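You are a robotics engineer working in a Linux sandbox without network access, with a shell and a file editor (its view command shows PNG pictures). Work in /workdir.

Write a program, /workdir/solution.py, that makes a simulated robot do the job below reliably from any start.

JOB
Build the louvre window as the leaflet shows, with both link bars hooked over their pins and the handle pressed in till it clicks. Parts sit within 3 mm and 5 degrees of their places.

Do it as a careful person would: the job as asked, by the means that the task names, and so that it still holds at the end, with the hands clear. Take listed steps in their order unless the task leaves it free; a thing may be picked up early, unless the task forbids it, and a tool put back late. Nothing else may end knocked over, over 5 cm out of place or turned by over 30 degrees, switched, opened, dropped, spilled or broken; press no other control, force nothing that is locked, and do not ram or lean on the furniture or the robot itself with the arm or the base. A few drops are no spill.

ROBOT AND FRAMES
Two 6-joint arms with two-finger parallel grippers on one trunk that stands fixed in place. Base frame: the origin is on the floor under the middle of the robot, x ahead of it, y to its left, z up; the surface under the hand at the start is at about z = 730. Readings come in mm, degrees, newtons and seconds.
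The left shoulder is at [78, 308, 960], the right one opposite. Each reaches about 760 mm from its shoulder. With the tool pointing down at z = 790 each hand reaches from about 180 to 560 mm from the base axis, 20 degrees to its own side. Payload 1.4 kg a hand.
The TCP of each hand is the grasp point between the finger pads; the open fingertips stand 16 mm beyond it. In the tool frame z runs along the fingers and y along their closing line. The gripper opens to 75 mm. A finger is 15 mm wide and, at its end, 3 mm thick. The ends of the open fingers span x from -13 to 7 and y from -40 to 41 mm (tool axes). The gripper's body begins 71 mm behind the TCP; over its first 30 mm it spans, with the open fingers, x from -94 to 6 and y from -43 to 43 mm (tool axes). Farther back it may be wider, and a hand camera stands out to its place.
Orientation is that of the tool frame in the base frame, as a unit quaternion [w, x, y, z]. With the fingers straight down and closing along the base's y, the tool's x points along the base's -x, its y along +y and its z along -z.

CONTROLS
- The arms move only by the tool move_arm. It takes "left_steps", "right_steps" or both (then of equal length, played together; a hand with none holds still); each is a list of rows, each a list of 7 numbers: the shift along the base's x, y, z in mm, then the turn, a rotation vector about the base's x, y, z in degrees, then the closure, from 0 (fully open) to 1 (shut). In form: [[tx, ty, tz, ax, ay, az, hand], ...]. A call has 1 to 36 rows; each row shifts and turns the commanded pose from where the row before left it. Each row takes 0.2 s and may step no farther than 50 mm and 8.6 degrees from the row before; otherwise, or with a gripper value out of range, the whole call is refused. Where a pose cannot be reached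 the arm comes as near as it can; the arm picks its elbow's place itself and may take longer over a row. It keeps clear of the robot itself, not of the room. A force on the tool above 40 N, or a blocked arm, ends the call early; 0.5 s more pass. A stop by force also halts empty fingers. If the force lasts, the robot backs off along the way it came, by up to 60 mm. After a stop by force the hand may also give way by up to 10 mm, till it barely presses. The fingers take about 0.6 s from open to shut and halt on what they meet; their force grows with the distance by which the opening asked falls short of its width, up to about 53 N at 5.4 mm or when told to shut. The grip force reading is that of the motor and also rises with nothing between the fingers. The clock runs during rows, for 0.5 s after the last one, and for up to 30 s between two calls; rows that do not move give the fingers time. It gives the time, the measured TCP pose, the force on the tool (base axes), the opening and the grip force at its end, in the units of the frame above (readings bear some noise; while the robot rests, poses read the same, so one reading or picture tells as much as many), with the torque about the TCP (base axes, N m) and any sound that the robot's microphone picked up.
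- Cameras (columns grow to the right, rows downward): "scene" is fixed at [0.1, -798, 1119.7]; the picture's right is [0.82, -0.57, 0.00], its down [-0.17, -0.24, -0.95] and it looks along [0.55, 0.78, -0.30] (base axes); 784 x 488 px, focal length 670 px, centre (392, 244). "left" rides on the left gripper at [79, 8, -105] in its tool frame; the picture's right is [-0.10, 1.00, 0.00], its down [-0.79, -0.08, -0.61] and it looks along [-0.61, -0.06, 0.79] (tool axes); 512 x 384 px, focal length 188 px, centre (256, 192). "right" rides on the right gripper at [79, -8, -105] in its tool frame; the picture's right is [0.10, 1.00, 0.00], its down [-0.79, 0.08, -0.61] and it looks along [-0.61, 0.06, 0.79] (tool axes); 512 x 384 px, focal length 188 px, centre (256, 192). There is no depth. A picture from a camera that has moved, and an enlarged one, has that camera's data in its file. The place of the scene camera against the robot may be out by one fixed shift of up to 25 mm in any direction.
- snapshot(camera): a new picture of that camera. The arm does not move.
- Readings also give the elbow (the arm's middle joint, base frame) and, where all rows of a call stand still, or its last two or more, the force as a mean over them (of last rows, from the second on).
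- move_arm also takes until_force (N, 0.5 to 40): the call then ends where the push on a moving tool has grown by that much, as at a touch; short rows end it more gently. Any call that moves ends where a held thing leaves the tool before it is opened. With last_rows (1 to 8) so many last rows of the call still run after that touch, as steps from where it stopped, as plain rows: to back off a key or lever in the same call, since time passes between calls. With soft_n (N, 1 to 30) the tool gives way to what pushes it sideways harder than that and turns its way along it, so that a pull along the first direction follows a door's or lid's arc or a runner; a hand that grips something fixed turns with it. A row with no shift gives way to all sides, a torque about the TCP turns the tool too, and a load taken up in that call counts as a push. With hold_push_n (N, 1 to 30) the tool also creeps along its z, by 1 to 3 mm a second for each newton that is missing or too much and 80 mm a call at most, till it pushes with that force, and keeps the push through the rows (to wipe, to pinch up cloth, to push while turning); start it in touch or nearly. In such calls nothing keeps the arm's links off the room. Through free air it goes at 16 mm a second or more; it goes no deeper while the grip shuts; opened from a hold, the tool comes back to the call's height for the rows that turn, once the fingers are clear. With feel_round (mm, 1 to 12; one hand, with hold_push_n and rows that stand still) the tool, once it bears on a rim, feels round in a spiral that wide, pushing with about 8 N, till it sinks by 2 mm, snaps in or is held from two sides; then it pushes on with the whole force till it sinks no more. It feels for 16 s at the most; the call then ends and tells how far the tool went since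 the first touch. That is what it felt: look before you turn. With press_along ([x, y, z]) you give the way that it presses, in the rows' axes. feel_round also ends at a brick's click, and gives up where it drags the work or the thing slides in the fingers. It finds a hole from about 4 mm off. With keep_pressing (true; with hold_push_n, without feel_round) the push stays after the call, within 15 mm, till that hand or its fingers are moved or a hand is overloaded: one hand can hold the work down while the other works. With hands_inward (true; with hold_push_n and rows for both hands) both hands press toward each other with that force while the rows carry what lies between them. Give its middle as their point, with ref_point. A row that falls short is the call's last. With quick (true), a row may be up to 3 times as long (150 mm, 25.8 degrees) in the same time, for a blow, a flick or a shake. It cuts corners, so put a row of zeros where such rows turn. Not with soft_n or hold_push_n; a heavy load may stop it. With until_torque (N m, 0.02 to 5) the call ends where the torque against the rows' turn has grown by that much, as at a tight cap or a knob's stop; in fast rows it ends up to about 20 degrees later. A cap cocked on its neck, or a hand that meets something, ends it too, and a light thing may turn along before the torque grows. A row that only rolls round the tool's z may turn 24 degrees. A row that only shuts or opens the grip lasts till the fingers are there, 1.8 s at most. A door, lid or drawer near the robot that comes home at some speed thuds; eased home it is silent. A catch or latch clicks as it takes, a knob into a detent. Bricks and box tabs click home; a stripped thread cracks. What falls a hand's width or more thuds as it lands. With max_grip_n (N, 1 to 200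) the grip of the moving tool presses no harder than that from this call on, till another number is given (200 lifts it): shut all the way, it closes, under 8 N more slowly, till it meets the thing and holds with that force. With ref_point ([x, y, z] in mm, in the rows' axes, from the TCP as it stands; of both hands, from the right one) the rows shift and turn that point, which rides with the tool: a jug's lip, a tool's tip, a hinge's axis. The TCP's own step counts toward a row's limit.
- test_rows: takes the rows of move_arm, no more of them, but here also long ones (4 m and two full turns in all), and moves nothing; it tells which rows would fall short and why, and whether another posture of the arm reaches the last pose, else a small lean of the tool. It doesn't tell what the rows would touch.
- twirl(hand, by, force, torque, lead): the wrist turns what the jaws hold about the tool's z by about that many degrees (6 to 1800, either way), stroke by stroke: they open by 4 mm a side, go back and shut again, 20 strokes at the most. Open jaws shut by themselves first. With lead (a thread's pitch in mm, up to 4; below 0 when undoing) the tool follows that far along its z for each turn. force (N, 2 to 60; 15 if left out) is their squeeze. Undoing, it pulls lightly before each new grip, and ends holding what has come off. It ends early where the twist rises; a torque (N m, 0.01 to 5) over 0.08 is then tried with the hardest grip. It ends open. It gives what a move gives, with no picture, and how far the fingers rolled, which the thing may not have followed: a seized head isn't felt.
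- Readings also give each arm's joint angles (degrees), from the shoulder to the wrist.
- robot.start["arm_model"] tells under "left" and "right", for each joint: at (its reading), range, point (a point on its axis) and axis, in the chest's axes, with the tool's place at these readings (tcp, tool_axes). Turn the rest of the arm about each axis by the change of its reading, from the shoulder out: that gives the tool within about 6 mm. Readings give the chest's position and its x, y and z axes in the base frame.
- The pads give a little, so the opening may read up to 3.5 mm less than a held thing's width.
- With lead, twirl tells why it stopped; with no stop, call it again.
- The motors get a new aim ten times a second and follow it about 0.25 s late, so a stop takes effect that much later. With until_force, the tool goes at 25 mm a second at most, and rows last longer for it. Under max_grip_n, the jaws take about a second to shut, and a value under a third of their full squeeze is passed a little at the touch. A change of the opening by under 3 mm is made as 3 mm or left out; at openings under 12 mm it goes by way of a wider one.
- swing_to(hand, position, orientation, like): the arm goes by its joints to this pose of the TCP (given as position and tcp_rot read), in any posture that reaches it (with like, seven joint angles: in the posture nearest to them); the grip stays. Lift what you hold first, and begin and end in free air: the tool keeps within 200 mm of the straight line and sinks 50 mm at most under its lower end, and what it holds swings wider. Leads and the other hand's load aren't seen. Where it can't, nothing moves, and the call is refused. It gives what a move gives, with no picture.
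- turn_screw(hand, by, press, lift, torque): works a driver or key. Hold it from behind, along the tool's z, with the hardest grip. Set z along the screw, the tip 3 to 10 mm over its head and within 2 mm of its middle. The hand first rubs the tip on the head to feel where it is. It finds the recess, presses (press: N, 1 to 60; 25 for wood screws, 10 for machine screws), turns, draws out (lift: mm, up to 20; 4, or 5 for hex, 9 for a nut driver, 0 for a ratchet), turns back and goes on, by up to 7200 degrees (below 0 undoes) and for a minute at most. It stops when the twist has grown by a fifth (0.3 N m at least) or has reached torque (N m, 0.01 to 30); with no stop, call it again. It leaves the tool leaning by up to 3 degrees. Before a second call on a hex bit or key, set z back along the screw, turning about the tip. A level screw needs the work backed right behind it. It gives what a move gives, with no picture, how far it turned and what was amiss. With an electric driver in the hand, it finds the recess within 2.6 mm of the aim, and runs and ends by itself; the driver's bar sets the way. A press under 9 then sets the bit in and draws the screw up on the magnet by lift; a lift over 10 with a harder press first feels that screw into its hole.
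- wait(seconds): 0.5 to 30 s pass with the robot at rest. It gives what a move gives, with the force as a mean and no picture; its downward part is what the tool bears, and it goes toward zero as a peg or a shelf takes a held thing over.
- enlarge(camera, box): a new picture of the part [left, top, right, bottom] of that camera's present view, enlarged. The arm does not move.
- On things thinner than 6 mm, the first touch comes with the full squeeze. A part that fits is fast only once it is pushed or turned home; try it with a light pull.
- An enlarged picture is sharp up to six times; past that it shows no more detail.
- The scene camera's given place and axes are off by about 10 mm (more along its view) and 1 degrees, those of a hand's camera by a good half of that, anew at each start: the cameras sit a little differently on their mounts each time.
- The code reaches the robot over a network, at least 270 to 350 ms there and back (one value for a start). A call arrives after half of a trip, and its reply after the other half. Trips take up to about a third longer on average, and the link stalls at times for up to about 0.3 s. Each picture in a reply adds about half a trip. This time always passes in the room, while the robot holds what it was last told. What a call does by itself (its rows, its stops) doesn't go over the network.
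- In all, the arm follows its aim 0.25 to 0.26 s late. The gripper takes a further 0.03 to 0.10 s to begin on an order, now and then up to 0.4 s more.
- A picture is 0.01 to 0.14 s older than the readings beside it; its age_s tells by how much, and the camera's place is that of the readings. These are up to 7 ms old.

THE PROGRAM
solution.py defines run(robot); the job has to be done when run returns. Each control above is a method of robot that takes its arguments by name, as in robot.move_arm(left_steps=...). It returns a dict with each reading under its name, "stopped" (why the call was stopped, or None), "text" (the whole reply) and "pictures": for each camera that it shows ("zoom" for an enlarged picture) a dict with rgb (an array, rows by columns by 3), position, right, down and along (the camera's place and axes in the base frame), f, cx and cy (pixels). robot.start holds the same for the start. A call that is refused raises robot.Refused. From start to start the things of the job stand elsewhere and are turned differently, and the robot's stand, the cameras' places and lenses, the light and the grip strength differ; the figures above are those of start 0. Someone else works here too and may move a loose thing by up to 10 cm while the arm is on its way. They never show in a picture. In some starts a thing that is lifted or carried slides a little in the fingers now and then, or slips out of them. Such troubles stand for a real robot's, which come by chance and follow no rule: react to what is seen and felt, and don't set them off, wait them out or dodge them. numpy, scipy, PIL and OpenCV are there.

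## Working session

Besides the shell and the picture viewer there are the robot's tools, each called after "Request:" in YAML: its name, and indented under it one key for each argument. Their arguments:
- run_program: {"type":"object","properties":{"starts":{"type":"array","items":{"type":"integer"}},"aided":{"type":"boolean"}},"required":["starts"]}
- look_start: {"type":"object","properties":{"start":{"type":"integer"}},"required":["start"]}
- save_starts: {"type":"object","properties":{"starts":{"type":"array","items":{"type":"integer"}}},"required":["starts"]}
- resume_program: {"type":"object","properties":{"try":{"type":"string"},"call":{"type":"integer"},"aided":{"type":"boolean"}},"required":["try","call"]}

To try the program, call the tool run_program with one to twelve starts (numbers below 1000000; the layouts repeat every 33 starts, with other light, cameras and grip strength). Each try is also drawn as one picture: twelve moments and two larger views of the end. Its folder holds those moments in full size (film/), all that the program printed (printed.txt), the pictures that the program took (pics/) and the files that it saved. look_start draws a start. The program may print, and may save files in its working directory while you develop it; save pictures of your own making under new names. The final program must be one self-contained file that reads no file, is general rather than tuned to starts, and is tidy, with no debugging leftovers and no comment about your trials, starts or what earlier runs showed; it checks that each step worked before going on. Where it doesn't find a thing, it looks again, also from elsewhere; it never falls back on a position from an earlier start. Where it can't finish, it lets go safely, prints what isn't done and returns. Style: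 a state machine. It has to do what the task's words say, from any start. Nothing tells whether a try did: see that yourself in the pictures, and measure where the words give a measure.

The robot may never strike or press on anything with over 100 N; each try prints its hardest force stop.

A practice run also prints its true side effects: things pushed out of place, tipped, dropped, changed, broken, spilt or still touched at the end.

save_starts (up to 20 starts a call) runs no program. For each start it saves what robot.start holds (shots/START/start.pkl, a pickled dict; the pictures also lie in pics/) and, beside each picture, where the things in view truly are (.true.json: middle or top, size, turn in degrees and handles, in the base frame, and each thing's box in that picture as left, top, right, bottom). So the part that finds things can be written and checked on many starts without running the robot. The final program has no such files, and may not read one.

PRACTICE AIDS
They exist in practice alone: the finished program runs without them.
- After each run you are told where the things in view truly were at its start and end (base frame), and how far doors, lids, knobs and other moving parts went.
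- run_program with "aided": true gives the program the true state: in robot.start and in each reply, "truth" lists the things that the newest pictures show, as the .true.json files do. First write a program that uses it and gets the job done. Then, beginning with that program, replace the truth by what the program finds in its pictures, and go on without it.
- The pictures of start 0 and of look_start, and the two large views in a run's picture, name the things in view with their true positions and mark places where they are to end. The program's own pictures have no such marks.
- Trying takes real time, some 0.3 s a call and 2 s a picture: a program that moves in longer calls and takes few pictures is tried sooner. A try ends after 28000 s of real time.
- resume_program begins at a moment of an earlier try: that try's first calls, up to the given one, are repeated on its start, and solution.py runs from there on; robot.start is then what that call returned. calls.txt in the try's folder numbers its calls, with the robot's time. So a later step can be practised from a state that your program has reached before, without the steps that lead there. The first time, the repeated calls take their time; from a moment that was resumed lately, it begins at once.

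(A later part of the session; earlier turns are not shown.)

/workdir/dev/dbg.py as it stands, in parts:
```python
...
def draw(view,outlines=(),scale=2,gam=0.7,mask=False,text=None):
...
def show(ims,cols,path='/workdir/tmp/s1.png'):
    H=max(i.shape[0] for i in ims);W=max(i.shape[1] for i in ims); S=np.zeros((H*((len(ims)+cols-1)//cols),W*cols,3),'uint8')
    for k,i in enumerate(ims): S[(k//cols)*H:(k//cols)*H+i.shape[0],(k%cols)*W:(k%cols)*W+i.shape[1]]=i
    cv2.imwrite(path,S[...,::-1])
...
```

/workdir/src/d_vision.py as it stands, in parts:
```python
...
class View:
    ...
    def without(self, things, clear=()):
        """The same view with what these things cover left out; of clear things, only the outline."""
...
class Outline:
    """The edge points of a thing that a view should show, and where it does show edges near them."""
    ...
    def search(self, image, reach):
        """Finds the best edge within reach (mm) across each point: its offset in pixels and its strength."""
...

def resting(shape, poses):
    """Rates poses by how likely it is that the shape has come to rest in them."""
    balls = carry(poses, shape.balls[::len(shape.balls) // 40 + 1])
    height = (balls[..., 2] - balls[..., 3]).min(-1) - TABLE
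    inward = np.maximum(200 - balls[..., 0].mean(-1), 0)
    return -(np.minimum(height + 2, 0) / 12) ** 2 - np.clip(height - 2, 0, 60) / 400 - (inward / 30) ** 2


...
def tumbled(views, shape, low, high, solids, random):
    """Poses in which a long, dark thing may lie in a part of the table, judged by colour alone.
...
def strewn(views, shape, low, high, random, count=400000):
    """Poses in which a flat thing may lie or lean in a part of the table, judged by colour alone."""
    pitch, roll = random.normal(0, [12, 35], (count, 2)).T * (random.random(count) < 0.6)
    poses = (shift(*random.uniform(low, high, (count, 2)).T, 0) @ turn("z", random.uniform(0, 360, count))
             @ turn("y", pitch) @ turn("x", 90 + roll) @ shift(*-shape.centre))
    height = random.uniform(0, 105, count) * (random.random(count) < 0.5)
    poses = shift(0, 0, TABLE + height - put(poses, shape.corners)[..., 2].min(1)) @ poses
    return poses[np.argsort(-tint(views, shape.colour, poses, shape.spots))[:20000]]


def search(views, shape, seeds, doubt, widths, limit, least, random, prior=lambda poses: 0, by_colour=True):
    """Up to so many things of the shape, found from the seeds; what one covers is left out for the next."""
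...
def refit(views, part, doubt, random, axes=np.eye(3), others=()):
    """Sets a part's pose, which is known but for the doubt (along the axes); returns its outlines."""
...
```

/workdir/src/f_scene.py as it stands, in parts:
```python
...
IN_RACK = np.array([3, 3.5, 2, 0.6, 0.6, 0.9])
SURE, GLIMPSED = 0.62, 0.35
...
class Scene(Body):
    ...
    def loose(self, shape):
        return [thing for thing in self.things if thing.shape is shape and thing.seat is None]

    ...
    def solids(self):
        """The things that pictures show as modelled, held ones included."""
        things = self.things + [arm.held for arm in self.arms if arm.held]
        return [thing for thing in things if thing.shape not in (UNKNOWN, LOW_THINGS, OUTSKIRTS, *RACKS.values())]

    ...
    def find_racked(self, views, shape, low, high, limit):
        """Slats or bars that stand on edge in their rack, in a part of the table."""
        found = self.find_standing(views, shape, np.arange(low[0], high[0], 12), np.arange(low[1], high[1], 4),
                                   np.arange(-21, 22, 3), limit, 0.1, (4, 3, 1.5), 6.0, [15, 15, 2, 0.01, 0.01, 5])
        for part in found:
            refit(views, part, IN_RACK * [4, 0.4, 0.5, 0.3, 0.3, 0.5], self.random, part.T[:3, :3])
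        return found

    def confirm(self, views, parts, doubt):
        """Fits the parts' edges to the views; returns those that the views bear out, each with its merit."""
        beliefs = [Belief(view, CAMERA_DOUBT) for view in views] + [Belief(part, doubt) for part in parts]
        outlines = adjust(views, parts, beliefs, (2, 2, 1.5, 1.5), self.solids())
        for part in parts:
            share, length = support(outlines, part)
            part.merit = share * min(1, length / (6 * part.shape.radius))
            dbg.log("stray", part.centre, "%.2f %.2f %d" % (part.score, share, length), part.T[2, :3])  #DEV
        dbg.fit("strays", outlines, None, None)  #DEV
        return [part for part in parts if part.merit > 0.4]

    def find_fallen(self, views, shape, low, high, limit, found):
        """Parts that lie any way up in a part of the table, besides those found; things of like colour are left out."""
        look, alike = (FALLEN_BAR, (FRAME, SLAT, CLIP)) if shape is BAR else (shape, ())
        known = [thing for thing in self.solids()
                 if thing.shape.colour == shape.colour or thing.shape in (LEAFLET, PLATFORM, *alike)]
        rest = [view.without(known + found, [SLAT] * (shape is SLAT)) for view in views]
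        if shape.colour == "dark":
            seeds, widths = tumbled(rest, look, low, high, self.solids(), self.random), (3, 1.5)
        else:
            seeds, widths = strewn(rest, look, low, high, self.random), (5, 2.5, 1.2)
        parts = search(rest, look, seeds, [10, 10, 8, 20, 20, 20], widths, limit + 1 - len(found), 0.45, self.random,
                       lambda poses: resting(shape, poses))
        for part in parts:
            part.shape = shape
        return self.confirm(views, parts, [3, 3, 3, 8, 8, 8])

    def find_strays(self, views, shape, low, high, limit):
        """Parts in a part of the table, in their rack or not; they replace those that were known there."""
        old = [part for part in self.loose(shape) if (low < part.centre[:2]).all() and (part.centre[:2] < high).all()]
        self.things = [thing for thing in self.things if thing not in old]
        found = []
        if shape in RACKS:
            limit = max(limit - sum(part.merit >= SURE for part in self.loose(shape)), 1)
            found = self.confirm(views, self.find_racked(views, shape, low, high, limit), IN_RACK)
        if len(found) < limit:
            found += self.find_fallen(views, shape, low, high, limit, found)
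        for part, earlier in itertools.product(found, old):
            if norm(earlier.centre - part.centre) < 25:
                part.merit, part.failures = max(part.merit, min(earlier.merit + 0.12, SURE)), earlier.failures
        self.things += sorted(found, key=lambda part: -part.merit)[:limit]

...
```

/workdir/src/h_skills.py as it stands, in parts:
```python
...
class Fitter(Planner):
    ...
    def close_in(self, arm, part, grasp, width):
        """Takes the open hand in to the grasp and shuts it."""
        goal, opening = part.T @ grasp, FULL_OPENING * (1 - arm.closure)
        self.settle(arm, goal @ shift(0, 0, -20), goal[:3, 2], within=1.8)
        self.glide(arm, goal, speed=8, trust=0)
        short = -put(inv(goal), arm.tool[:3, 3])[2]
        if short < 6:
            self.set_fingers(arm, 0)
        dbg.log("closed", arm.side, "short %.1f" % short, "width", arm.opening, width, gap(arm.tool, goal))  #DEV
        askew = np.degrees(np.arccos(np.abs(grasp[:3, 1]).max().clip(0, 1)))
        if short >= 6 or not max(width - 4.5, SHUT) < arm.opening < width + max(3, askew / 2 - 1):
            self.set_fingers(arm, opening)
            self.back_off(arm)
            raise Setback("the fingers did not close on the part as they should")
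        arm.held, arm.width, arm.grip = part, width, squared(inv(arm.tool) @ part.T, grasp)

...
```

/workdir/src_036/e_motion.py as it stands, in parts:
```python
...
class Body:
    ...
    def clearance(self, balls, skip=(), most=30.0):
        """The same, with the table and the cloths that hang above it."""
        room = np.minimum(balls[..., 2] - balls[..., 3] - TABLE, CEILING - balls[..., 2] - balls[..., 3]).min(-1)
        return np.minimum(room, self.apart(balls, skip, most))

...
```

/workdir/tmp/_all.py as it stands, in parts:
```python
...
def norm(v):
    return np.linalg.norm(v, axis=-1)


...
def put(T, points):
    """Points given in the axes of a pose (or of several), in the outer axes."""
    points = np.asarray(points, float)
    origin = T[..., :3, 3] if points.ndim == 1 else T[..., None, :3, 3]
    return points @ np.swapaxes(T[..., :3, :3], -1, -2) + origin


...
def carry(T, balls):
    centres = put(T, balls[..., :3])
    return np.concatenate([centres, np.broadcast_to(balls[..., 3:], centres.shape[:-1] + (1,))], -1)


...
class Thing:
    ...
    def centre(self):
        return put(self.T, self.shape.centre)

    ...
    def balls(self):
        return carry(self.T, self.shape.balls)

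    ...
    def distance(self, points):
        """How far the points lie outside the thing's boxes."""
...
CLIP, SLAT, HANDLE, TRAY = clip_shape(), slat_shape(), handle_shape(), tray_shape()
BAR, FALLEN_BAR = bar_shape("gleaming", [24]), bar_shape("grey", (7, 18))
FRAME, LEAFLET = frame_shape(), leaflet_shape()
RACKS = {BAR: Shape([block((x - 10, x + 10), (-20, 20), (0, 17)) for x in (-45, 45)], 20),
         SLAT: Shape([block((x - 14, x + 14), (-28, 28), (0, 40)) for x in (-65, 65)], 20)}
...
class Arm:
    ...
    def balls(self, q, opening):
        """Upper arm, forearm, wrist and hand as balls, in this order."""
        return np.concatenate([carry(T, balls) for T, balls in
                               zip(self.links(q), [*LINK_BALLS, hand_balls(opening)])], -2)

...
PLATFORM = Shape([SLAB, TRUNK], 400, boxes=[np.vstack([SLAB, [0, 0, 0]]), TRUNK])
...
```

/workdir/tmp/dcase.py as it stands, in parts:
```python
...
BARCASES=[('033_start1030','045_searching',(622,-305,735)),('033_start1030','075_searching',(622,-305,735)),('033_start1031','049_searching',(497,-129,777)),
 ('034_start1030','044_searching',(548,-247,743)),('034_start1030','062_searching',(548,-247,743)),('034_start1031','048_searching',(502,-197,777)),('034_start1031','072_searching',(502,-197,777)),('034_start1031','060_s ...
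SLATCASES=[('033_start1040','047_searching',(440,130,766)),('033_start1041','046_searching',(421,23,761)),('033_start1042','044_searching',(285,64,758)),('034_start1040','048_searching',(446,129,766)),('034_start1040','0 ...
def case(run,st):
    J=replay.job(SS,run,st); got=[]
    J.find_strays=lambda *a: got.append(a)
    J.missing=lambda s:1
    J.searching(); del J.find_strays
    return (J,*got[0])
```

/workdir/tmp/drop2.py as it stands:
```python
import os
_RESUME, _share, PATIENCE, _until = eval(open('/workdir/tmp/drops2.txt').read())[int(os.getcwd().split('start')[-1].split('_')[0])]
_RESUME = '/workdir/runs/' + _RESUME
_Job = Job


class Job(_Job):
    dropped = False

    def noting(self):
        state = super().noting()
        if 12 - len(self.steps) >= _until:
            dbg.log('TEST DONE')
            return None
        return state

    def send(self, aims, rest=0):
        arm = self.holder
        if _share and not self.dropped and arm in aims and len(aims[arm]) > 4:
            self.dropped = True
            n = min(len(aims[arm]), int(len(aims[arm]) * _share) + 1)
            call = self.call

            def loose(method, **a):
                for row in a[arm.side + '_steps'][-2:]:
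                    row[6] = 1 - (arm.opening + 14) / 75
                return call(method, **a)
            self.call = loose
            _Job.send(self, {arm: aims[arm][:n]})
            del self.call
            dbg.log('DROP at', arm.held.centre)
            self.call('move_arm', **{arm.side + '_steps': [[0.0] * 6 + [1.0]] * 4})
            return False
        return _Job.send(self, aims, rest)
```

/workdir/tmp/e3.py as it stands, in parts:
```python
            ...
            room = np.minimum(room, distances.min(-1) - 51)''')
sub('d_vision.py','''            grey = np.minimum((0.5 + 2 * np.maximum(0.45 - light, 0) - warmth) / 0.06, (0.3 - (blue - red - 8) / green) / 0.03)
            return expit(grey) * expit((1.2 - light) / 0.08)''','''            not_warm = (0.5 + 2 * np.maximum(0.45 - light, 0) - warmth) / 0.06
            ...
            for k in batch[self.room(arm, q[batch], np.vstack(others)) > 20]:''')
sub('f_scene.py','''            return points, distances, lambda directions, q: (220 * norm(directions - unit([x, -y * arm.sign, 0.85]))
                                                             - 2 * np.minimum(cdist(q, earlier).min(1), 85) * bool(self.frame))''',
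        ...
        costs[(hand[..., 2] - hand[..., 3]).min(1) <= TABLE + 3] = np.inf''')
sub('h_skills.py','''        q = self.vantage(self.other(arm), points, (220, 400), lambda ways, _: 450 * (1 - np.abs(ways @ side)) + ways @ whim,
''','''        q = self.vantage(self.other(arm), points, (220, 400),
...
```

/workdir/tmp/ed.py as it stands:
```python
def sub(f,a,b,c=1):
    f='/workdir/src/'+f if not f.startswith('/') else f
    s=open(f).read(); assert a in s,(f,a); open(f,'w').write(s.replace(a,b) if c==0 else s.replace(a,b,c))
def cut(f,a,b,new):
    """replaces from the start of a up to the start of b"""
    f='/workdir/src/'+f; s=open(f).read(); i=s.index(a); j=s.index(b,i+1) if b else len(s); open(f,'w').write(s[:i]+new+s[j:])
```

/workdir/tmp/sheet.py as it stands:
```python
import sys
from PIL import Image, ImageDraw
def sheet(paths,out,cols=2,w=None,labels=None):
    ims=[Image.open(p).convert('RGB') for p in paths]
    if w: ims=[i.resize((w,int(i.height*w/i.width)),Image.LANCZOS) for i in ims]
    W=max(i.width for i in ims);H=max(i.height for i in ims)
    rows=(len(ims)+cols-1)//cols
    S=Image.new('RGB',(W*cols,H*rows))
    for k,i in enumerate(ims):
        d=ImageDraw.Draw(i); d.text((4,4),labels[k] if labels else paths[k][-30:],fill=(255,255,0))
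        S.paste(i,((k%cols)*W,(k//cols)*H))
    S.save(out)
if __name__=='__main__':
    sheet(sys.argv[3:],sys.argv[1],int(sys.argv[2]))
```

View /workdir/runs/038_start109/film.png

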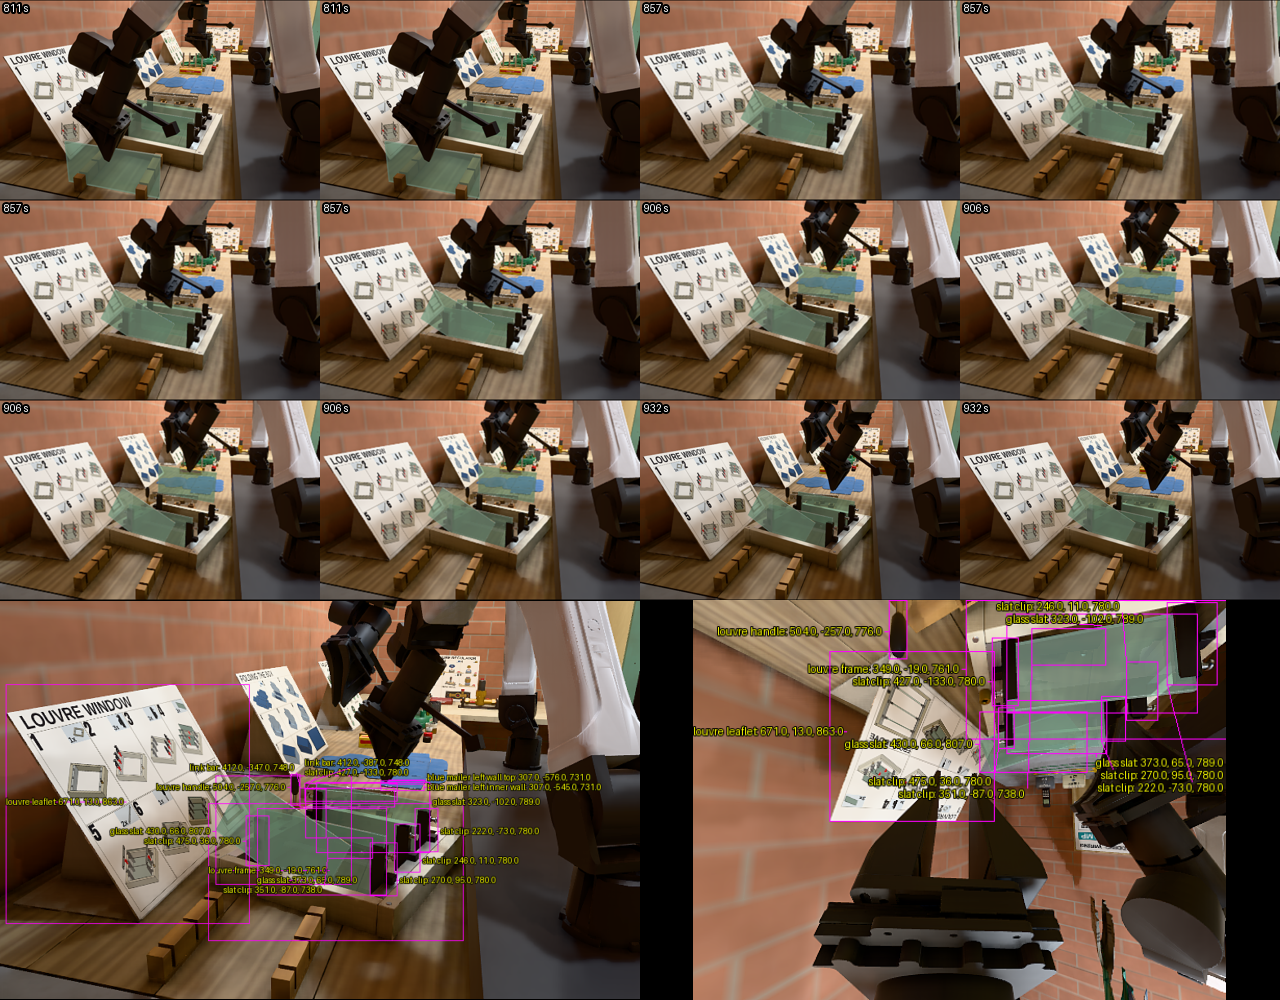

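```bash
cd /workdir && python - <<'E'
import sys; sys.path.insert(0,'tmp')
from ed import *
cut('f_scene.py','    def find_strays(','        if len(found) < limit:','''    def find_strays(self, views, shape, low, high, limit):
        """Parts in a part of the table, in their rack or not; they replace those there that are at all in doubt."""
        old = [part for part in self.loose(shape)
               if part.merit < 1 and (low < part.centre[:2]).all() and (part.centre[:2] < high).all()]
        self.things, found = [thing for thing in self.things if thing not in old], []
        if shape in RACKS:
            limit = max(limit - sum(part.merit >= SURE for part in self.loose(shape)), 1)
            rest = [view.without([thing for thing in self.things if thing.shape is shape], [SLAT]) for view in views]
            found = self.confirm(views, self.find_racked(rest, shape, low, high, limit), IN_RACK)
''')
sub('f_scene.py','''        """Fits the parts' edges to the views; returns those that the views bear out, each with its merit."""''',
'''        """Fits the parts' edges to the views; returns the new ones that the views bear out, each with its merit."""''')
sub('f_scene.py','''        return [part for part in parts if part.merit > 0.4]''','''        return [part for part in parts if part.merit > 0.4 and not any(
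            np.mean(thing.distance(part.balls[:, :3]) < 6) > 0.6 for thing in self.things if thing.shape is part.shape)]''')
sub('h_skills.py','width + max(3, askew / 2 - 1)','width + max(3, askew / 5)')
E
cat > tmp/d8.py <<'E'
sys_=__import__('sys'); sys_.path.insert(0,'tmp')
from dcase import *
import pickle
L={'b':BARCASES,'s':SLATCASES}[sys.argv[1]]
for run,st,c in L:
    dbg.log=lambda *a:0
    J,views,shape,low,high,limit=case(run,st); t=time.time(); logs=[]; dbg.log=lambda *a: logs.append(a)
    before=[(f.centre.round(),round(float(f.merit),2)) for f in J.loose(shape)]
    J.find_strays(views,shape,low,high,2 if shape is BAR else 3)
    print('##',run,st,c,before,'->',[(f.centre.round(),f.T[2,:3].round(2),round(float(f.merit),2)) for f in J.loose(shape)],'%.1f'%(time.time()-t),flush=True)
E
(python tmp/d8.py b > tmp/o6.txt) & sleep 1; python tmp/d8.py s | sed 's/array//g'; wait; sed 's/array//g' tmp/o6.txt
```

```text
## 033_start1040 047_searching (440, 130, 766) [(([413., 254., 786.]), 1.0), (([413., 199., 784.]), 1.0), (([429.,  99., 784.]), 0.0)] -> [(([413., 254., 786.]), ([-0.,  0.,  1.]), 1.0), (([413., 199., 784.]), ([0., 0., 1.]), 1.0), (([440., 130., 768.]), ([0.  , 1.  , 0.01]), 0.7)] 14.5
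## 033_start1041 046_searching (421, 23, 761) [(([463., 193., 785.]), 1.0), (([463., 248., 785.]), 1.0), (([486., 191., 782.]), 0.0)] -> [(([463., 193., 785.]), ([-0.,  0.,  1.]), 1.0), (([463., 248., 785.]), ([-0.,  0.,  1.]), 1.0), (([421.,  25., 760.]), ([-0.19,  0.97, -0.18]), 0.87)] 13.9
## 033_start1042 044_searching (285, 64, 758) [(([415., 242., 785.]), 1.0), (([415., 352., 786.]), 1.0), (([317.,  83., 781.]), 0.0)] -> [(([415., 242., 785.]), ([0., 0., 1.]), 1.0), (([415., 352., 786.]), ([0., 0., 1.]), 1.0), (([287.,  65., 758.]), ([-0.23,  0.97, -0.02]), 0.85)] 14.7
## 034_start1040 048_searching (446, 129, 766) [(([414., 198., 786.]), 1.0), (([412., 254., 783.]), 1.0), (([431., 102., 785.]), 0.0)] -> [(([414., 198., 786.]), ([0., 0., 1.]), 1.0), (([412., 254., 783.]), ([-0.,  0.,  1.]), 1.0), (([446., 131., 769.]), ([-0.  ,  1.  ,  0.02]), 0.78)] 15.6
## 034_start1040 060_searching (446, 129, 766) [(([548., -34., 788.]), 0.45), (([413., 253., 786.]), 0.82)] -> [(([548., -34., 788.]), ([-0.16,  0.88,  0.45]), 0.45), (([413., 252., 786.]), ([-0.,  0.,  1.]), 0.95), (([447., 131., 767.]), ([0., 1., 0.]), 0.85), (([436., 197., 786.]), ([-0.,  0.,  1.]), 0.63)] 28.7
## 034_start1041 044_searching (498, 272, 803) [(([461., 248., 786.]), 1.0), (([461., 193., 786.]), 1.0), (([500., 294., 787.]), 0.0)] -> [(([461., 248., 786.]), ([-0.,  0.,  1.]), 1.0), (([461., 193., 786.]), ([-0.,  0.,  1.]), 1.0)] 18.3
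## 034_start1041 064_searching (499, 298, 767) [(([462., 194., 785.]), 0.75), (([497., 281., 805.]), 0.0), (([464., 245., 788.]), 0.63)] -> [(([499., 302., 766.]), ([-0.,  1.,  0.]), 0.87), (([462., 193., 785.]), ([-0.,  0.,  1.]), 0.7), (([521., 299., 736.]), ([ 0.04,  1.  , -0.04]), 0.6)] 20.8
## 034_start1042 044_searching (286, 61, 757) [(([414., 243., 786.]), 1.0), (([414., 353., 786.]), 1.0), (([315.,  64., 789.]), 0.0)] -> [(([414., 243., 786.]), ([0., 0., 1.]), 1.0), (([414., 353., 786.]), ([0., 0., 1.]), 1.0), (([290.,  63., 758.]), ([-0.23,  0.97,  0.  ]), 0.81)] 12.7
## 034_start1042 056_searching (286, 61, 757) [(([289.,  62., 757.]), 0.82), (([414., 353., 785.]), 0.83), (([413., 242., 785.]), 0.75)] -> [(([414., 353., 785.]), ([-0.  ,  0.01,  1.  ]), 0.83), (([414., 241., 786.]), ([ 0., -0.,  1.]), 0.92), (([288.,  61., 758.]), ([0.23, 0.97, 0.01]), 0.82)] 18.1
## 033_start1030 045_searching (622, -305, 735) [(([ 464., -300.,  748.]), 1.0), (([ 627., -274.,  771.]), 0.0)] -> [(([ 464., -300.,  748.]), ([-0.,  0.,  1.]), 1.0), (([ 626., -310.,  738.]), ([0.02, 1.  , 0.05]), 0.76)] 15.6
## 033_start1030 075_searching (622, -305, 735) [(([ 464., -300.,  748.]), 1.0)] -> [(([ 464., -300.,  748.]), ([-0.,  0.,  1.]), 1.0), (([ 465., -309.,  744.]), ([-0., -0.,  1.]), 0.48)] 3.0
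## 033_start1031 049_searching (497, -129, 777) [(([ 413., -396.,  749.]), 1.0), (([ 539., -145.,  774.]), 0.0)] -> [(([ 413., -396.,  749.]), ([ 0., -0.,  1.]), 1.0)] 11.6
## 034_start1030 044_searching (548, -247, 743) [(([ 465., -340.,  747.]), 1.0), (([ 547., -211.,  758.]), 0.0)] -> [(([ 465., -340.,  747.]), ([-0., -0.,  1.]), 1.0), (([ 550., -251.,  745.]), ([-0.08,  0.95,  0.29]), 0.68)] 14.7
## 034_start1030 062_searching (548, -247, 743) [(([549.,  -3., 748.]), 0.66), (([ 467., -343.,  745.]), 0.62), (([ 464., -339.,  748.]), 0.62)] -> [(([549.,  -3., 748.]), ([ 0.06,  0.25, -0.97]), 0.66), (([ 441., -341.,  748.]), ([ 0.  , -0.01,  1.  ]), 0.62)] 3.6
## 034_start1031 048_searching (502, -197, 777) [(([ 413., -395.,  748.]), 1.0), (([ 539., -186.,  758.]), 0.0)] -> [(([ 413., -395.,  748.]), ([ 0., -0.,  1.]), 1.0), (([ 503., -194.,  780.]), ([0., 1., 0.]), 0.79)] 16.1
## 034_start1031 072_searching (502, -197, 777) [(([ 414., -397.,  749.]), 0.76), (([ 415., -395.,  749.]), 0.83)] -> [(([ 414., -397.,  749.]), ([ 0., -0.,  1.]), 0.76), (([ 415., -395.,  749.]), ([ 0.01, -0.01,  1.  ]), 0.83), (([ 503., -193.,  779.]), ([-0.  ,  0.99, -0.11]), 0.73)] 11.2
## 034_start1031 060_searching (502, -197, 777) [(([ 414., -397.,  749.]), 0.76)] -> [(([ 414., -397.,  749.]), ([ 0., -0.,  1.]), 0.76)] 13.0
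## 034_start1031 099_searching (502, -197, 777) [(([ 414., -397.,  749.]), 0.76), (([ 415., -395.,  749.]), 0.83), (([533., -54., 741.]), 0.59), (([583., -27., 747.]), 0.0)] -> [(([ 414., -397.,  749.]), ([ 0., -0.,  1.]), 0.76), (([ 415., -395.,  749.]), ([ 0.01, -0.01,  1.  ]), 0.83), (([ 502., -194.,  781.]), ([0.01, 1.  , 0.02]), 0.81)] 16.3
```

```bash
cd /workdir && sed -i 's/thing.distance(part.balls\[:, :3\]) < 6) > 0.6 for thing in self.things if thing.shape is part.shape)\]/each.distance(part.balls[:, :3]) < 12) > 0.6 for each in self.things if each.shape is part.shape)]/' src/f_scene.py && cat > tmp/d9.py <<'E'
sys_=__import__('sys'); sys_.path.insert(0,'tmp')
from dcase import *
run,st,c=SLATCASES[5]
dbg.log=lambda *a:0
J,views,shape,low,high,limit=case(run,st)
J.things=[t for t in J.things if t.shape is not SLAT or t.merit]
known=[t for t in J.solids() if t.shape in (SLAT,LEAFLET,PLATFORM)]
rest=[v.without(known,[SLAT]) for v in views]
seeds=strewn(rest,SLAT,low,high,J.random)
C=put(seeds,SLAT.centre); d=norm(C-[498,278,805]); n=np.abs(seeds[:,:3,1]@[0,.8,-.6]); a=np.abs(seeds[:,0,0])
print('near seeds',np.sum((d<20)&(n>.96)&(a>.97)),np.sum((d<30)&(n>.9)&(a>.95)))
dbg.log=print
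for k in range(3):
    seeds=strewn(rest,SLAT,low,high,J.random)
    f=search(rest,SLAT,seeds,[10,10,8,20,20,20],(5,2.5,1.2),2,0.2,J.random,lambda p:resting(SLAT,p))
    print([(t.centre.round(),t.T[2,:3].round(2),t.score) for t in f])
    J.confirm(views,f,[3,3,3,8,8,8])
dbg.show([dbg.draw(v,[Outline(v,t) for t in f],1.2,mask=True) for v in rest],3)
E
python tmp/d9.py
```

```text
near seeds 2 25
[(array([501., 265., 792.]), array([-0.  ,  0.79,  0.61]), np.float64(0.585462325231625)), (array([454., 181., 805.]), array([-0.05, -0.15, -0.99]), np.float64(0.38825327252785113))]
stray [500.46 264.57 791.98] 0.59 0.49 806 [0.01 0.79 0.61]
stray [453.36 181.6  806.02] 0.39 0.46 630 [-0.05 -0.13 -0.99]
[(array([498., 269., 796.]), array([0.01, 0.79, 0.61]), np.float64(0.5894157443293898)), (array([454., 180., 804.]), array([ 0.13,  0.18, -0.97]), np.float64(0.36326727590236585))]
stray [498.82 268.45 795.56] 0.59 0.58 1020 [0.   0.78 0.63]
stray [454.11 181.1  803.65] 0.36 0.43 585 [ 0.12  0.23 -0.97]
[(array([498., 268., 794.]), array([-0.01,  0.82,  0.58]), np.float64(0.5940877151319324)), (array([405., 161., 793.]), array([0.49, 0.85, 0.18]), np.float64(0.41174346492404035))]
stray [498.72 267.08 793.59] 0.59 0.55 893 [-0.   0.8  0.6]
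stray [405.16 160.6  791.66] 0.41 0.35 281 [0.49 0.86 0.16]
```

View /workdir/tmp/s1.png

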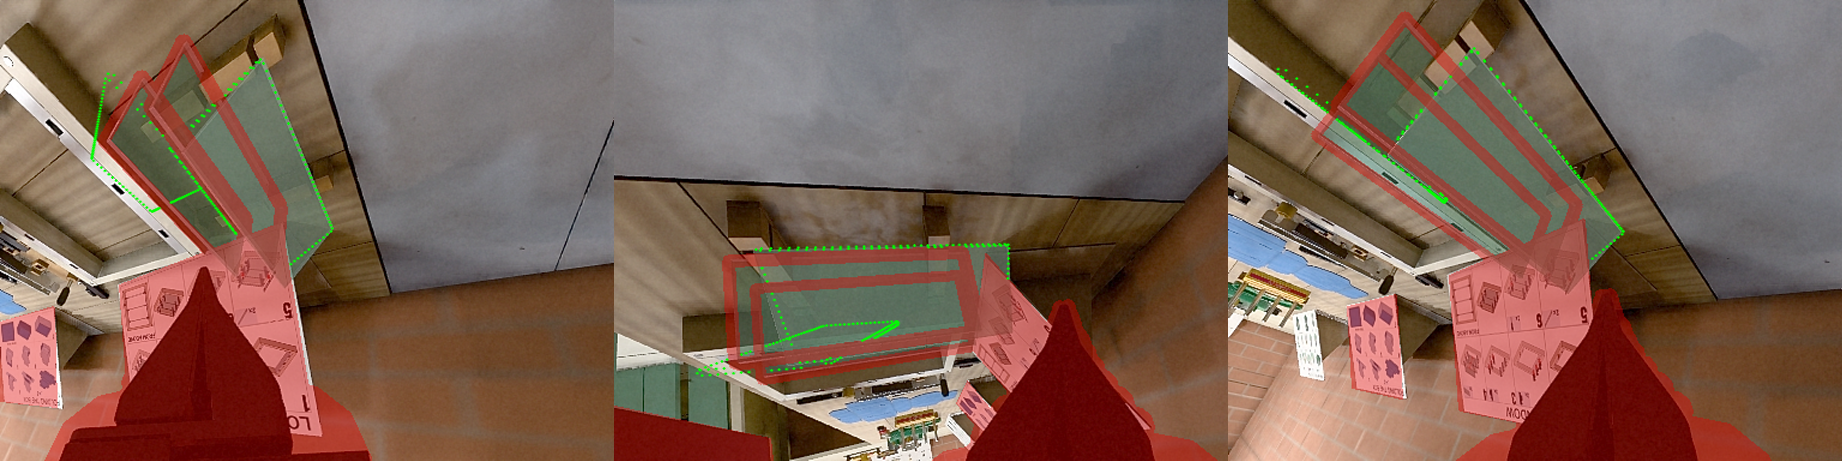

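```bash
cd /workdir && sed -n '/def apart/,/def [a-z_]*(self, arm/p' src/e_motion.py | head -40; python - <<'E'
import sys; sys.path.insert(0,'tmp')
from ed import *
sub('d_vision.py','''def resting(shape, poses):
    """Rates poses by how likely it is that the shape has come to rest in them."""
    balls = carry(poses, shape.balls[::len(shape.balls) // 40 + 1])
''','''def resting(shape, poses, others):
    """Rates poses by how likely it is that the shape has come to rest in them, beside these other things."""
    balls = carry(poses, shape.balls[::len(shape.balls) // 60 + 2])
    cuts = sum(np.maximum(-1.5 - thing.clearance(balls, 0), 0) for thing in others)
''')
sub('d_vision.py','''np.clip(height - 2, 0, 60) / 400 - (inward / 30) ** 2''','''np.clip(height - 2, 0, 60) / 400 - (inward / 30) ** 2 - cuts / 25''')
sub('f_scene.py','''                       lambda poses: resting(shape, poses))''','''                       lambda poses: resting(shape, poses, [thing for thing in known + found if thing.shape is SLAT]))''')
E
python - <<'E'
import sys; sys.path.insert(0,'/workdir/dev')
from S import *
for s in (CLIP,SLAT,BAR,HANDLE): print(len(s.balls), len(s.balls)//40+1, len(s.balls)//60+2)
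E
```

```text
    def apart(self, balls, skip=(), most=30.0):
        """The least distance from each set of balls to the things on the table, up to a bound."""
        return np.min([thing.clearance(balls, most) for thing in self.things if thing not in skip], 0)

    def clearance(self, balls, skip=(), most=30.0):
        """The same, with the table and the cloths that hang above it."""
        room = np.minimum(balls[..., 2] - balls[..., 3] - TABLE, CEILING - balls[..., 2] - balls[..., 3]).min(-1)
        return np.minimum(room, self.apart(balls, skip, most))

    def room(self, arm, q, others, opening=None):
33 1 2
300 8 7
93 3 3
13 1 2
```

```bash
cd /workdir && sed -i 's|shape.balls\[::len(shape.balls) // 60 + 2\]|shape.balls[::len(shape.balls) // 45 + 1]|' src/d_vision.py && sed -i 's/resting(SLAT,p))/resting(SLAT,p,[t for t in known if t.shape is SLAT]))/' tmp/d9.py && python tmp/d9.py && python build.py tmp/drop2.py
```

```text
near seeds 2 25
[(array([499., 268., 795.]), array([0.01, 0.8 , 0.6 ]), np.float64(0.4910984043613922)), (array([487., 169., 801.]), array([-0.12,  0.01, -0.99]), np.float64(0.3634068489611166))]
stray [498.43 268.74 796.21] 0.49 0.58 1014 [-0.    0.79  0.61]
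stray [487.44 167.69 800.63] 0.36 0.42 441 [-0.11  0.01 -0.99]
[(array([499., 269., 795.]), array([0.02, 0.81, 0.59]), np.float64(0.5015898070969999)), (array([467., 175., 809.]), array([ 0.04, -0.02, -1.  ]), np.float64(0.4052572246809564))]
stray [499.1  269.06 796.  ] 0.50 0.57 1011 [0.   0.78 0.62]
stray [467.8  175.32 808.29] 0.41 0.50 566 [ 0.03 -0.01 -1.  ]
[(array([491., 256., 783.]), array([-0.27,  0.7 ,  0.66]), np.float64(0.48009455656332417)), (array([466., 177., 809.]), array([ 0.03,  0.03, -1.  ]), np.float64(0.40914047084090344))]
stray [490.23 256.64 782.78] 0.48 0.37 592 [-0.27  0.68  0.68]
stray [466.68 180.03 808.93] 0.41 0.49 573 [ 0.02  0.12 -0.99]
```

Request:
resume_program:
  try: "031_start109"
  call: 365
  aided: true

```text
start 109: the program ran to its end; ended at 922 s after 35 calls; force stops 0; side effects: none; picture: runs/039_start109/film.png
truly, at the start (base frame, mm): louvre frame middle [360.0, -4.0, 761.0], turned -8.0 degrees; glass slat middle [412.0, 300.0, 786.0], turned 0.0 degrees; glass slat middle [412.0, 245.0, 786.0], turned 0.0 degrees; glass slat middle [412.0, 190.0, 786.0], turned 0.0 degrees; slat clip middle [269.0, -411.0, 738.0], turned 2.0 degrees; slat clip middle [477.0, -453.0, 738.0], turned 89.0 degrees; slat clip middle [555.0, -269.0, 738.0], turned 10.0 degrees; slat clip middle [620.0, -356.0, 738.0], turned 11.0 degrees; slat clip middle [259.0, -280.0, 738.0], turned 66.0 degrees; slat clip middle [457.0, -189.0, 778.0], turned 92.0 degrees; link bar middle [412.0, -347.0, 748.0], turned -90.0 degrees; link bar middle [412.0, -387.0, 748.0], turned -90.0 degrees; louvre handle middle [504.0, -257.0, 776.0], turned 90.0 degrees; blue mailer left inner wall middle [307.0, -545.0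, 731.0], turned to 0.0 degrees (shut 90.0, open 0.0); blue mailer left front ear middle [224.0, -613.0, 731.0], turned to -0.0 degrees (shut 90.0, open 0.0); blue mailer left wall top middle [307.0, -576.0, 731.0], turned to 0.0 degrees (shut 90.0, open 0.0)
truly, at the end (base frame, mm): louvre frame middle [360.0, -4.0, 761.0], turned -8.0 degrees; glass slat middle [350.0, -91.0, 789.0], turned -7.0 degrees; glass slat middle [372.0, 83.0, 789.0], turned -8.0 degrees; glass slat middle [361.0, -4.0, 789.0], turned -8.0 degrees; slat clip middle [266.0, 97.0, 780.0], turned 172.0 degrees; slat clip middle [255.0, 10.0, 780.0], turned 172.0 degrees; slat clip middle [478.0, 69.0, 780.0], turned -8.0 degrees; slat clip middle [243.0, -78.0, 780.0], turned 172.0 degrees; slat clip middle [466.0, -19.0, 780.0], turned -7.0 degrees; slat clip middle [455.0, -105.0, 780.0], turned -7.0 degrees; link bar middle [412.0, -347.0, 748.0], turned -90.0 degrees; link bar middle [412.0, -387.0, 748.0], turned -90.0 degrees; louvre handle middle [504.0, -257.0, 776.0], turned 90.0 degrees; louvre leaflet middle [671.0, 13.0, 863.0], turned -88.0 degrees
truly, parts that move: blue mailer left inner wall turns from 90 (shut) to 0 (open) degrees: 0 at the start, 0 to 0 on the way, 0 at the end; blue mailer left front ear turns from 90 (shut) to 0 (open) degrees: -0 at the start, -0 to -0 on the way, -0 at the end; blue mailer left wall top turns from 90 (shut) to 0 (open) degrees: 0 at the start, 0 to 0 on the way, 0 at the end; blue mailer left outer wall turns from 90 (shut) to 0 (open) degrees: -0 at the start, -0 to -0 on the way, -0 at the end
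```

```bash
cd /workdir; grep -v " move " runs/039_start109/out.txt | cut -c1-220 | head -24; ls runs/039_start109/fit | head -5; python tmp/sheet.py tmp/s1.png 3 runs/039_start109/fit/00[123]_?.jpg
```

```text
[   2] resumed ['/workdir/runs/031_start109/st/365_lining_up.pkl'] lining_up 365
[   2] STATE lining_up call 365 step 8
[   9]    HEARD 366 heard: thud
[   9] DROP at [431.7  13.1 916.8]
While lining up: the part has slipped out
[  11] SETBACK the part has slipped out
[  11] STATE recovering call 367 step 8
[  11] STATE choosing call 367 step 8
[  23] picks [('left', array([431.,  12., 788.]), 121, 280), ('right', array([431.,  12., 788.]), 100, 280)]
[  23] STATE searching call 367 step 8
[  53] standing green [(array([407.4, 103. , 733.8,  -0. ,   0. , -12.9]), 0.23)]
[  55] stray [402.  104.9 783. ] 0.23 0.43 463 [0. 0. 1.]
[  55] FIT 1 strays
[  65] stray [433.8  95.2 810.5] 0.47 0.77 1019 [0.3 0.3 0.9]
[  65] FIT 2 strays
[  65] STATE choosing call 373 step 8
[  70] picks [('left', array([434.,  95., 810.]), 178, 0), ('right', array([434.,  95., 810.]), 114, 0)]
[  70] STATE picking call 373 step 8
[  96] FIT 3 part [70.] 0.70 191 [ 0.7 -2.3  0.4 -0.2 -0.1 -0.5] | err [0.5 1.9 0.9]
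[ 103] closed right short -1.4 width 4.8 5 [ 0.9 -1.6 -1.2 -0.4  0.  -0. ]
[ 107] STATE routing call 379 step 8
[ 107] routing right 31.463652759653502
[ 107] STATE lining_up call 379 step 8
[ 122] FIT 4 frame right 0.71 1113 [ 3.  -2.8 -0.4 -0.5  0.3 -0.4] 
001_0.jpg
001_1.jpg
001_2.jpg
002_0.jpg
002_1.jpg
```

View /workdir/tmp/s1.png

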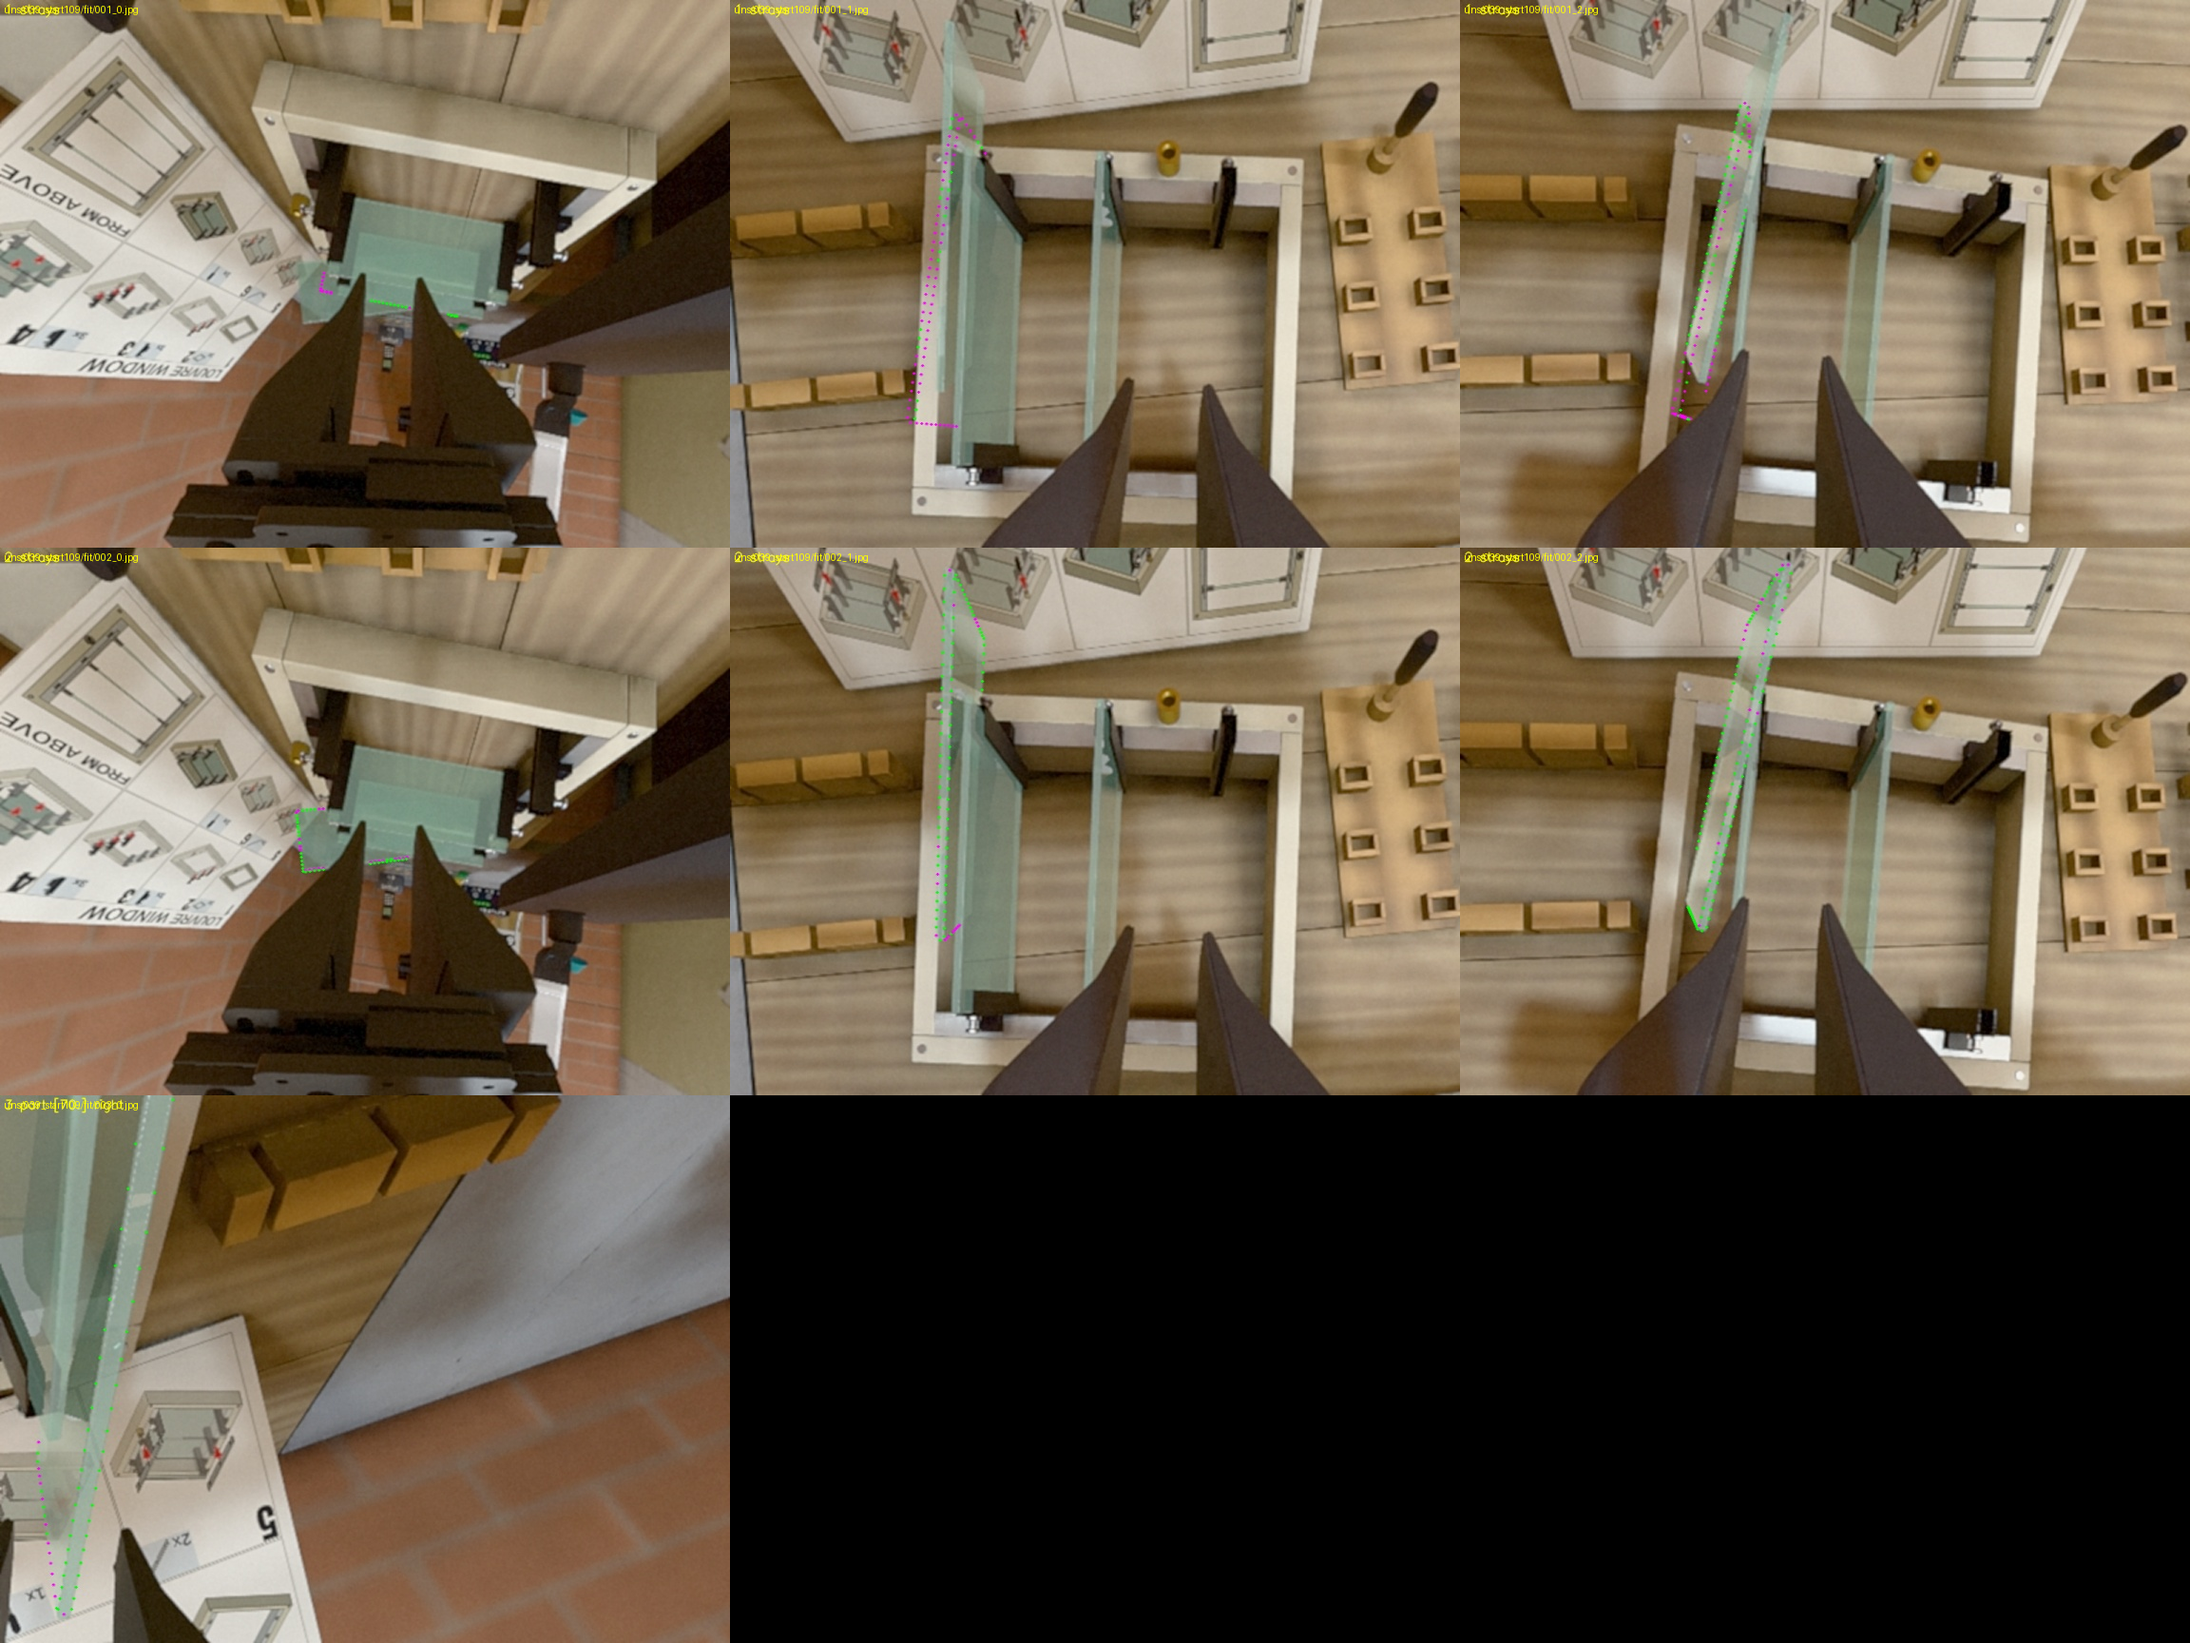

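```bash
cd /workdir && python - <<'E'
import sys; sys.path.insert(0,'tmp')
from ed import *
sub('d_vision.py','random.normal(0, [12, 35], (count, 2))','random.normal(0, [14, 48], (count, 2))')
cut('f_scene.py','''        if shape.colour == "dark":
            seeds, widths = tumbled''','''    def find_strays(''','''        if shape.colour == "dark":
            seeds, widths = tumbled(rest, look, low, high, self.solids(), self.random), (3, 1.5)
        else:
            seeds, widths = strewn(rest, look, low, high, self.random), (5, 2.5, 1.2)
        slats = [thing for thing in known + found if thing.shape is SLAT]
        parts = search(rest, look, seeds, [10, 10, 8, 20, 20, 20], widths, limit + 1 - len(found),
                       0.35 if shape is SLAT else 0.45, self.random, lambda poses: resting(shape, poses, slats))
        for part in parts:
            part.shape = shape
            if shape is SLAT:
                refit(views, part, np.array([4, 8, 8, 12, 4, 4]), self.random, part.T[:3, :3], self.solids())
        return self.confirm(views, parts, [3, 3, 3, 8, 8, 8])

''')
sub('f_scene.py','''        if len(found) < limit:
            found += self.find_fallen(views, shape, low, high, limit, found)
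''','''        standing = [part for part in found if shape is BAR or part.merit > 0.7]
        if len(standing) < limit:
            found += self.find_fallen(views, shape, low, high, limit, standing)
''')
E
sed -i "s/0.62,10,9/0.76,10,9/" tmp/drops2.txt; python build.py tmp/drop2.py; (python tmp/d8.py s | sed 's/array//g' > tmp/o6.txt 2>&1 &) 
```

```text
(no output)
```

Request:
resume_program:
  try: "031_start109"
  call: 365
  aided: true

```text
start 109: the program ran to its end; ended at 984 s after 53 calls; force stops 1, the hardest at 40 N; side effects: none; picture: runs/040_start109/film.png
truly, at the start (base frame, mm): louvre frame middle [360.0, -4.0, 761.0], turned -8.0 degrees; glass slat middle [412.0, 300.0, 786.0], turned 0.0 degrees; glass slat middle [412.0, 245.0, 786.0], turned 0.0 degrees; glass slat middle [412.0, 190.0, 786.0], turned 0.0 degrees; slat clip middle [269.0, -411.0, 738.0], turned 2.0 degrees; slat clip middle [477.0, -453.0, 738.0], turned 89.0 degrees; slat clip middle [555.0, -269.0, 738.0], turned 10.0 degrees; slat clip middle [620.0, -356.0, 738.0], turned 11.0 degrees; slat clip middle [259.0, -280.0, 738.0], turned 66.0 degrees; slat clip middle [457.0, -189.0, 778.0], turned 92.0 degrees; link bar middle [412.0, -347.0, 748.0], turned -90.0 degrees; link bar middle [412.0, -387.0, 748.0], turned -90.0 degrees; louvre handle middle [504.0, -257.0, 776.0], turned 90.0 degrees; blue mailer left inner wall middle [307.0, -545.0, 731.0], turned to 0.0 degrees (shut 90.0, open 0.0); blue mailer left front ear middle [224.0, -613.0, 731.0], turned to -0.0 degrees (shut 90.0, open 0.0); blue mailer left wall top middle [307.0, -576.0, 731.0], turned to 0.0 degrees (shut 90.0, open 0.0)
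truly, at the end (base frame, mm): louvre frame middle [360.0, -4.0, 761.0], turned -8.0 degrees; glass slat middle [349.0, -91.0, 789.0], turned -7.0 degrees; glass slat middle [372.0, 84.0, 789.0], turned -8.0 degrees; glass slat middle [362.0, -4.0, 789.0], turned -8.0 degrees; slat clip middle [266.0, 97.0, 780.0], turned 172.0 degrees; slat clip middle [255.0, 10.0, 780.0], turned 172.0 degrees; slat clip middle [478.0, 69.0, 780.0], turned -8.0 degrees; slat clip middle [243.0, -77.0, 780.0], turned 172.0 degrees; slat clip middle [466.0, -18.0, 780.0], turned -8.0 degrees; slat clip middle [455.0, -105.0, 780.0], turned -8.0 degrees; link bar middle [412.0, -347.0, 748.0], turned -90.0 degrees; link bar middle [412.0, -387.0, 748.0], turned -90.0 degrees; louvre handle middle [504.0, -257.0, 776.0], turned 90.0 degrees; louvre leaflet middle [671.0, 13.0, 863.0], turned -88.0 degrees
truly, parts that move: blue mailer left inner wall turns from 90 (shut) to 0 (open) degrees: 0 at the start, 0 to 0 on the way, 0 at the end; blue mailer left front ear turns from 90 (shut) to 0 (open) degrees: -0 at the start, -0 to -0 on the way, -0 at the end; blue mailer left wall top turns from 90 (shut) to 0 (open) degrees: 0 at the start, 0 to 0 on the way, 0 at the end; blue mailer left outer wall turns from 90 (shut) to 0 (open) degrees: -0 at the start, -0 to -0 on the way, -0 at the end
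```

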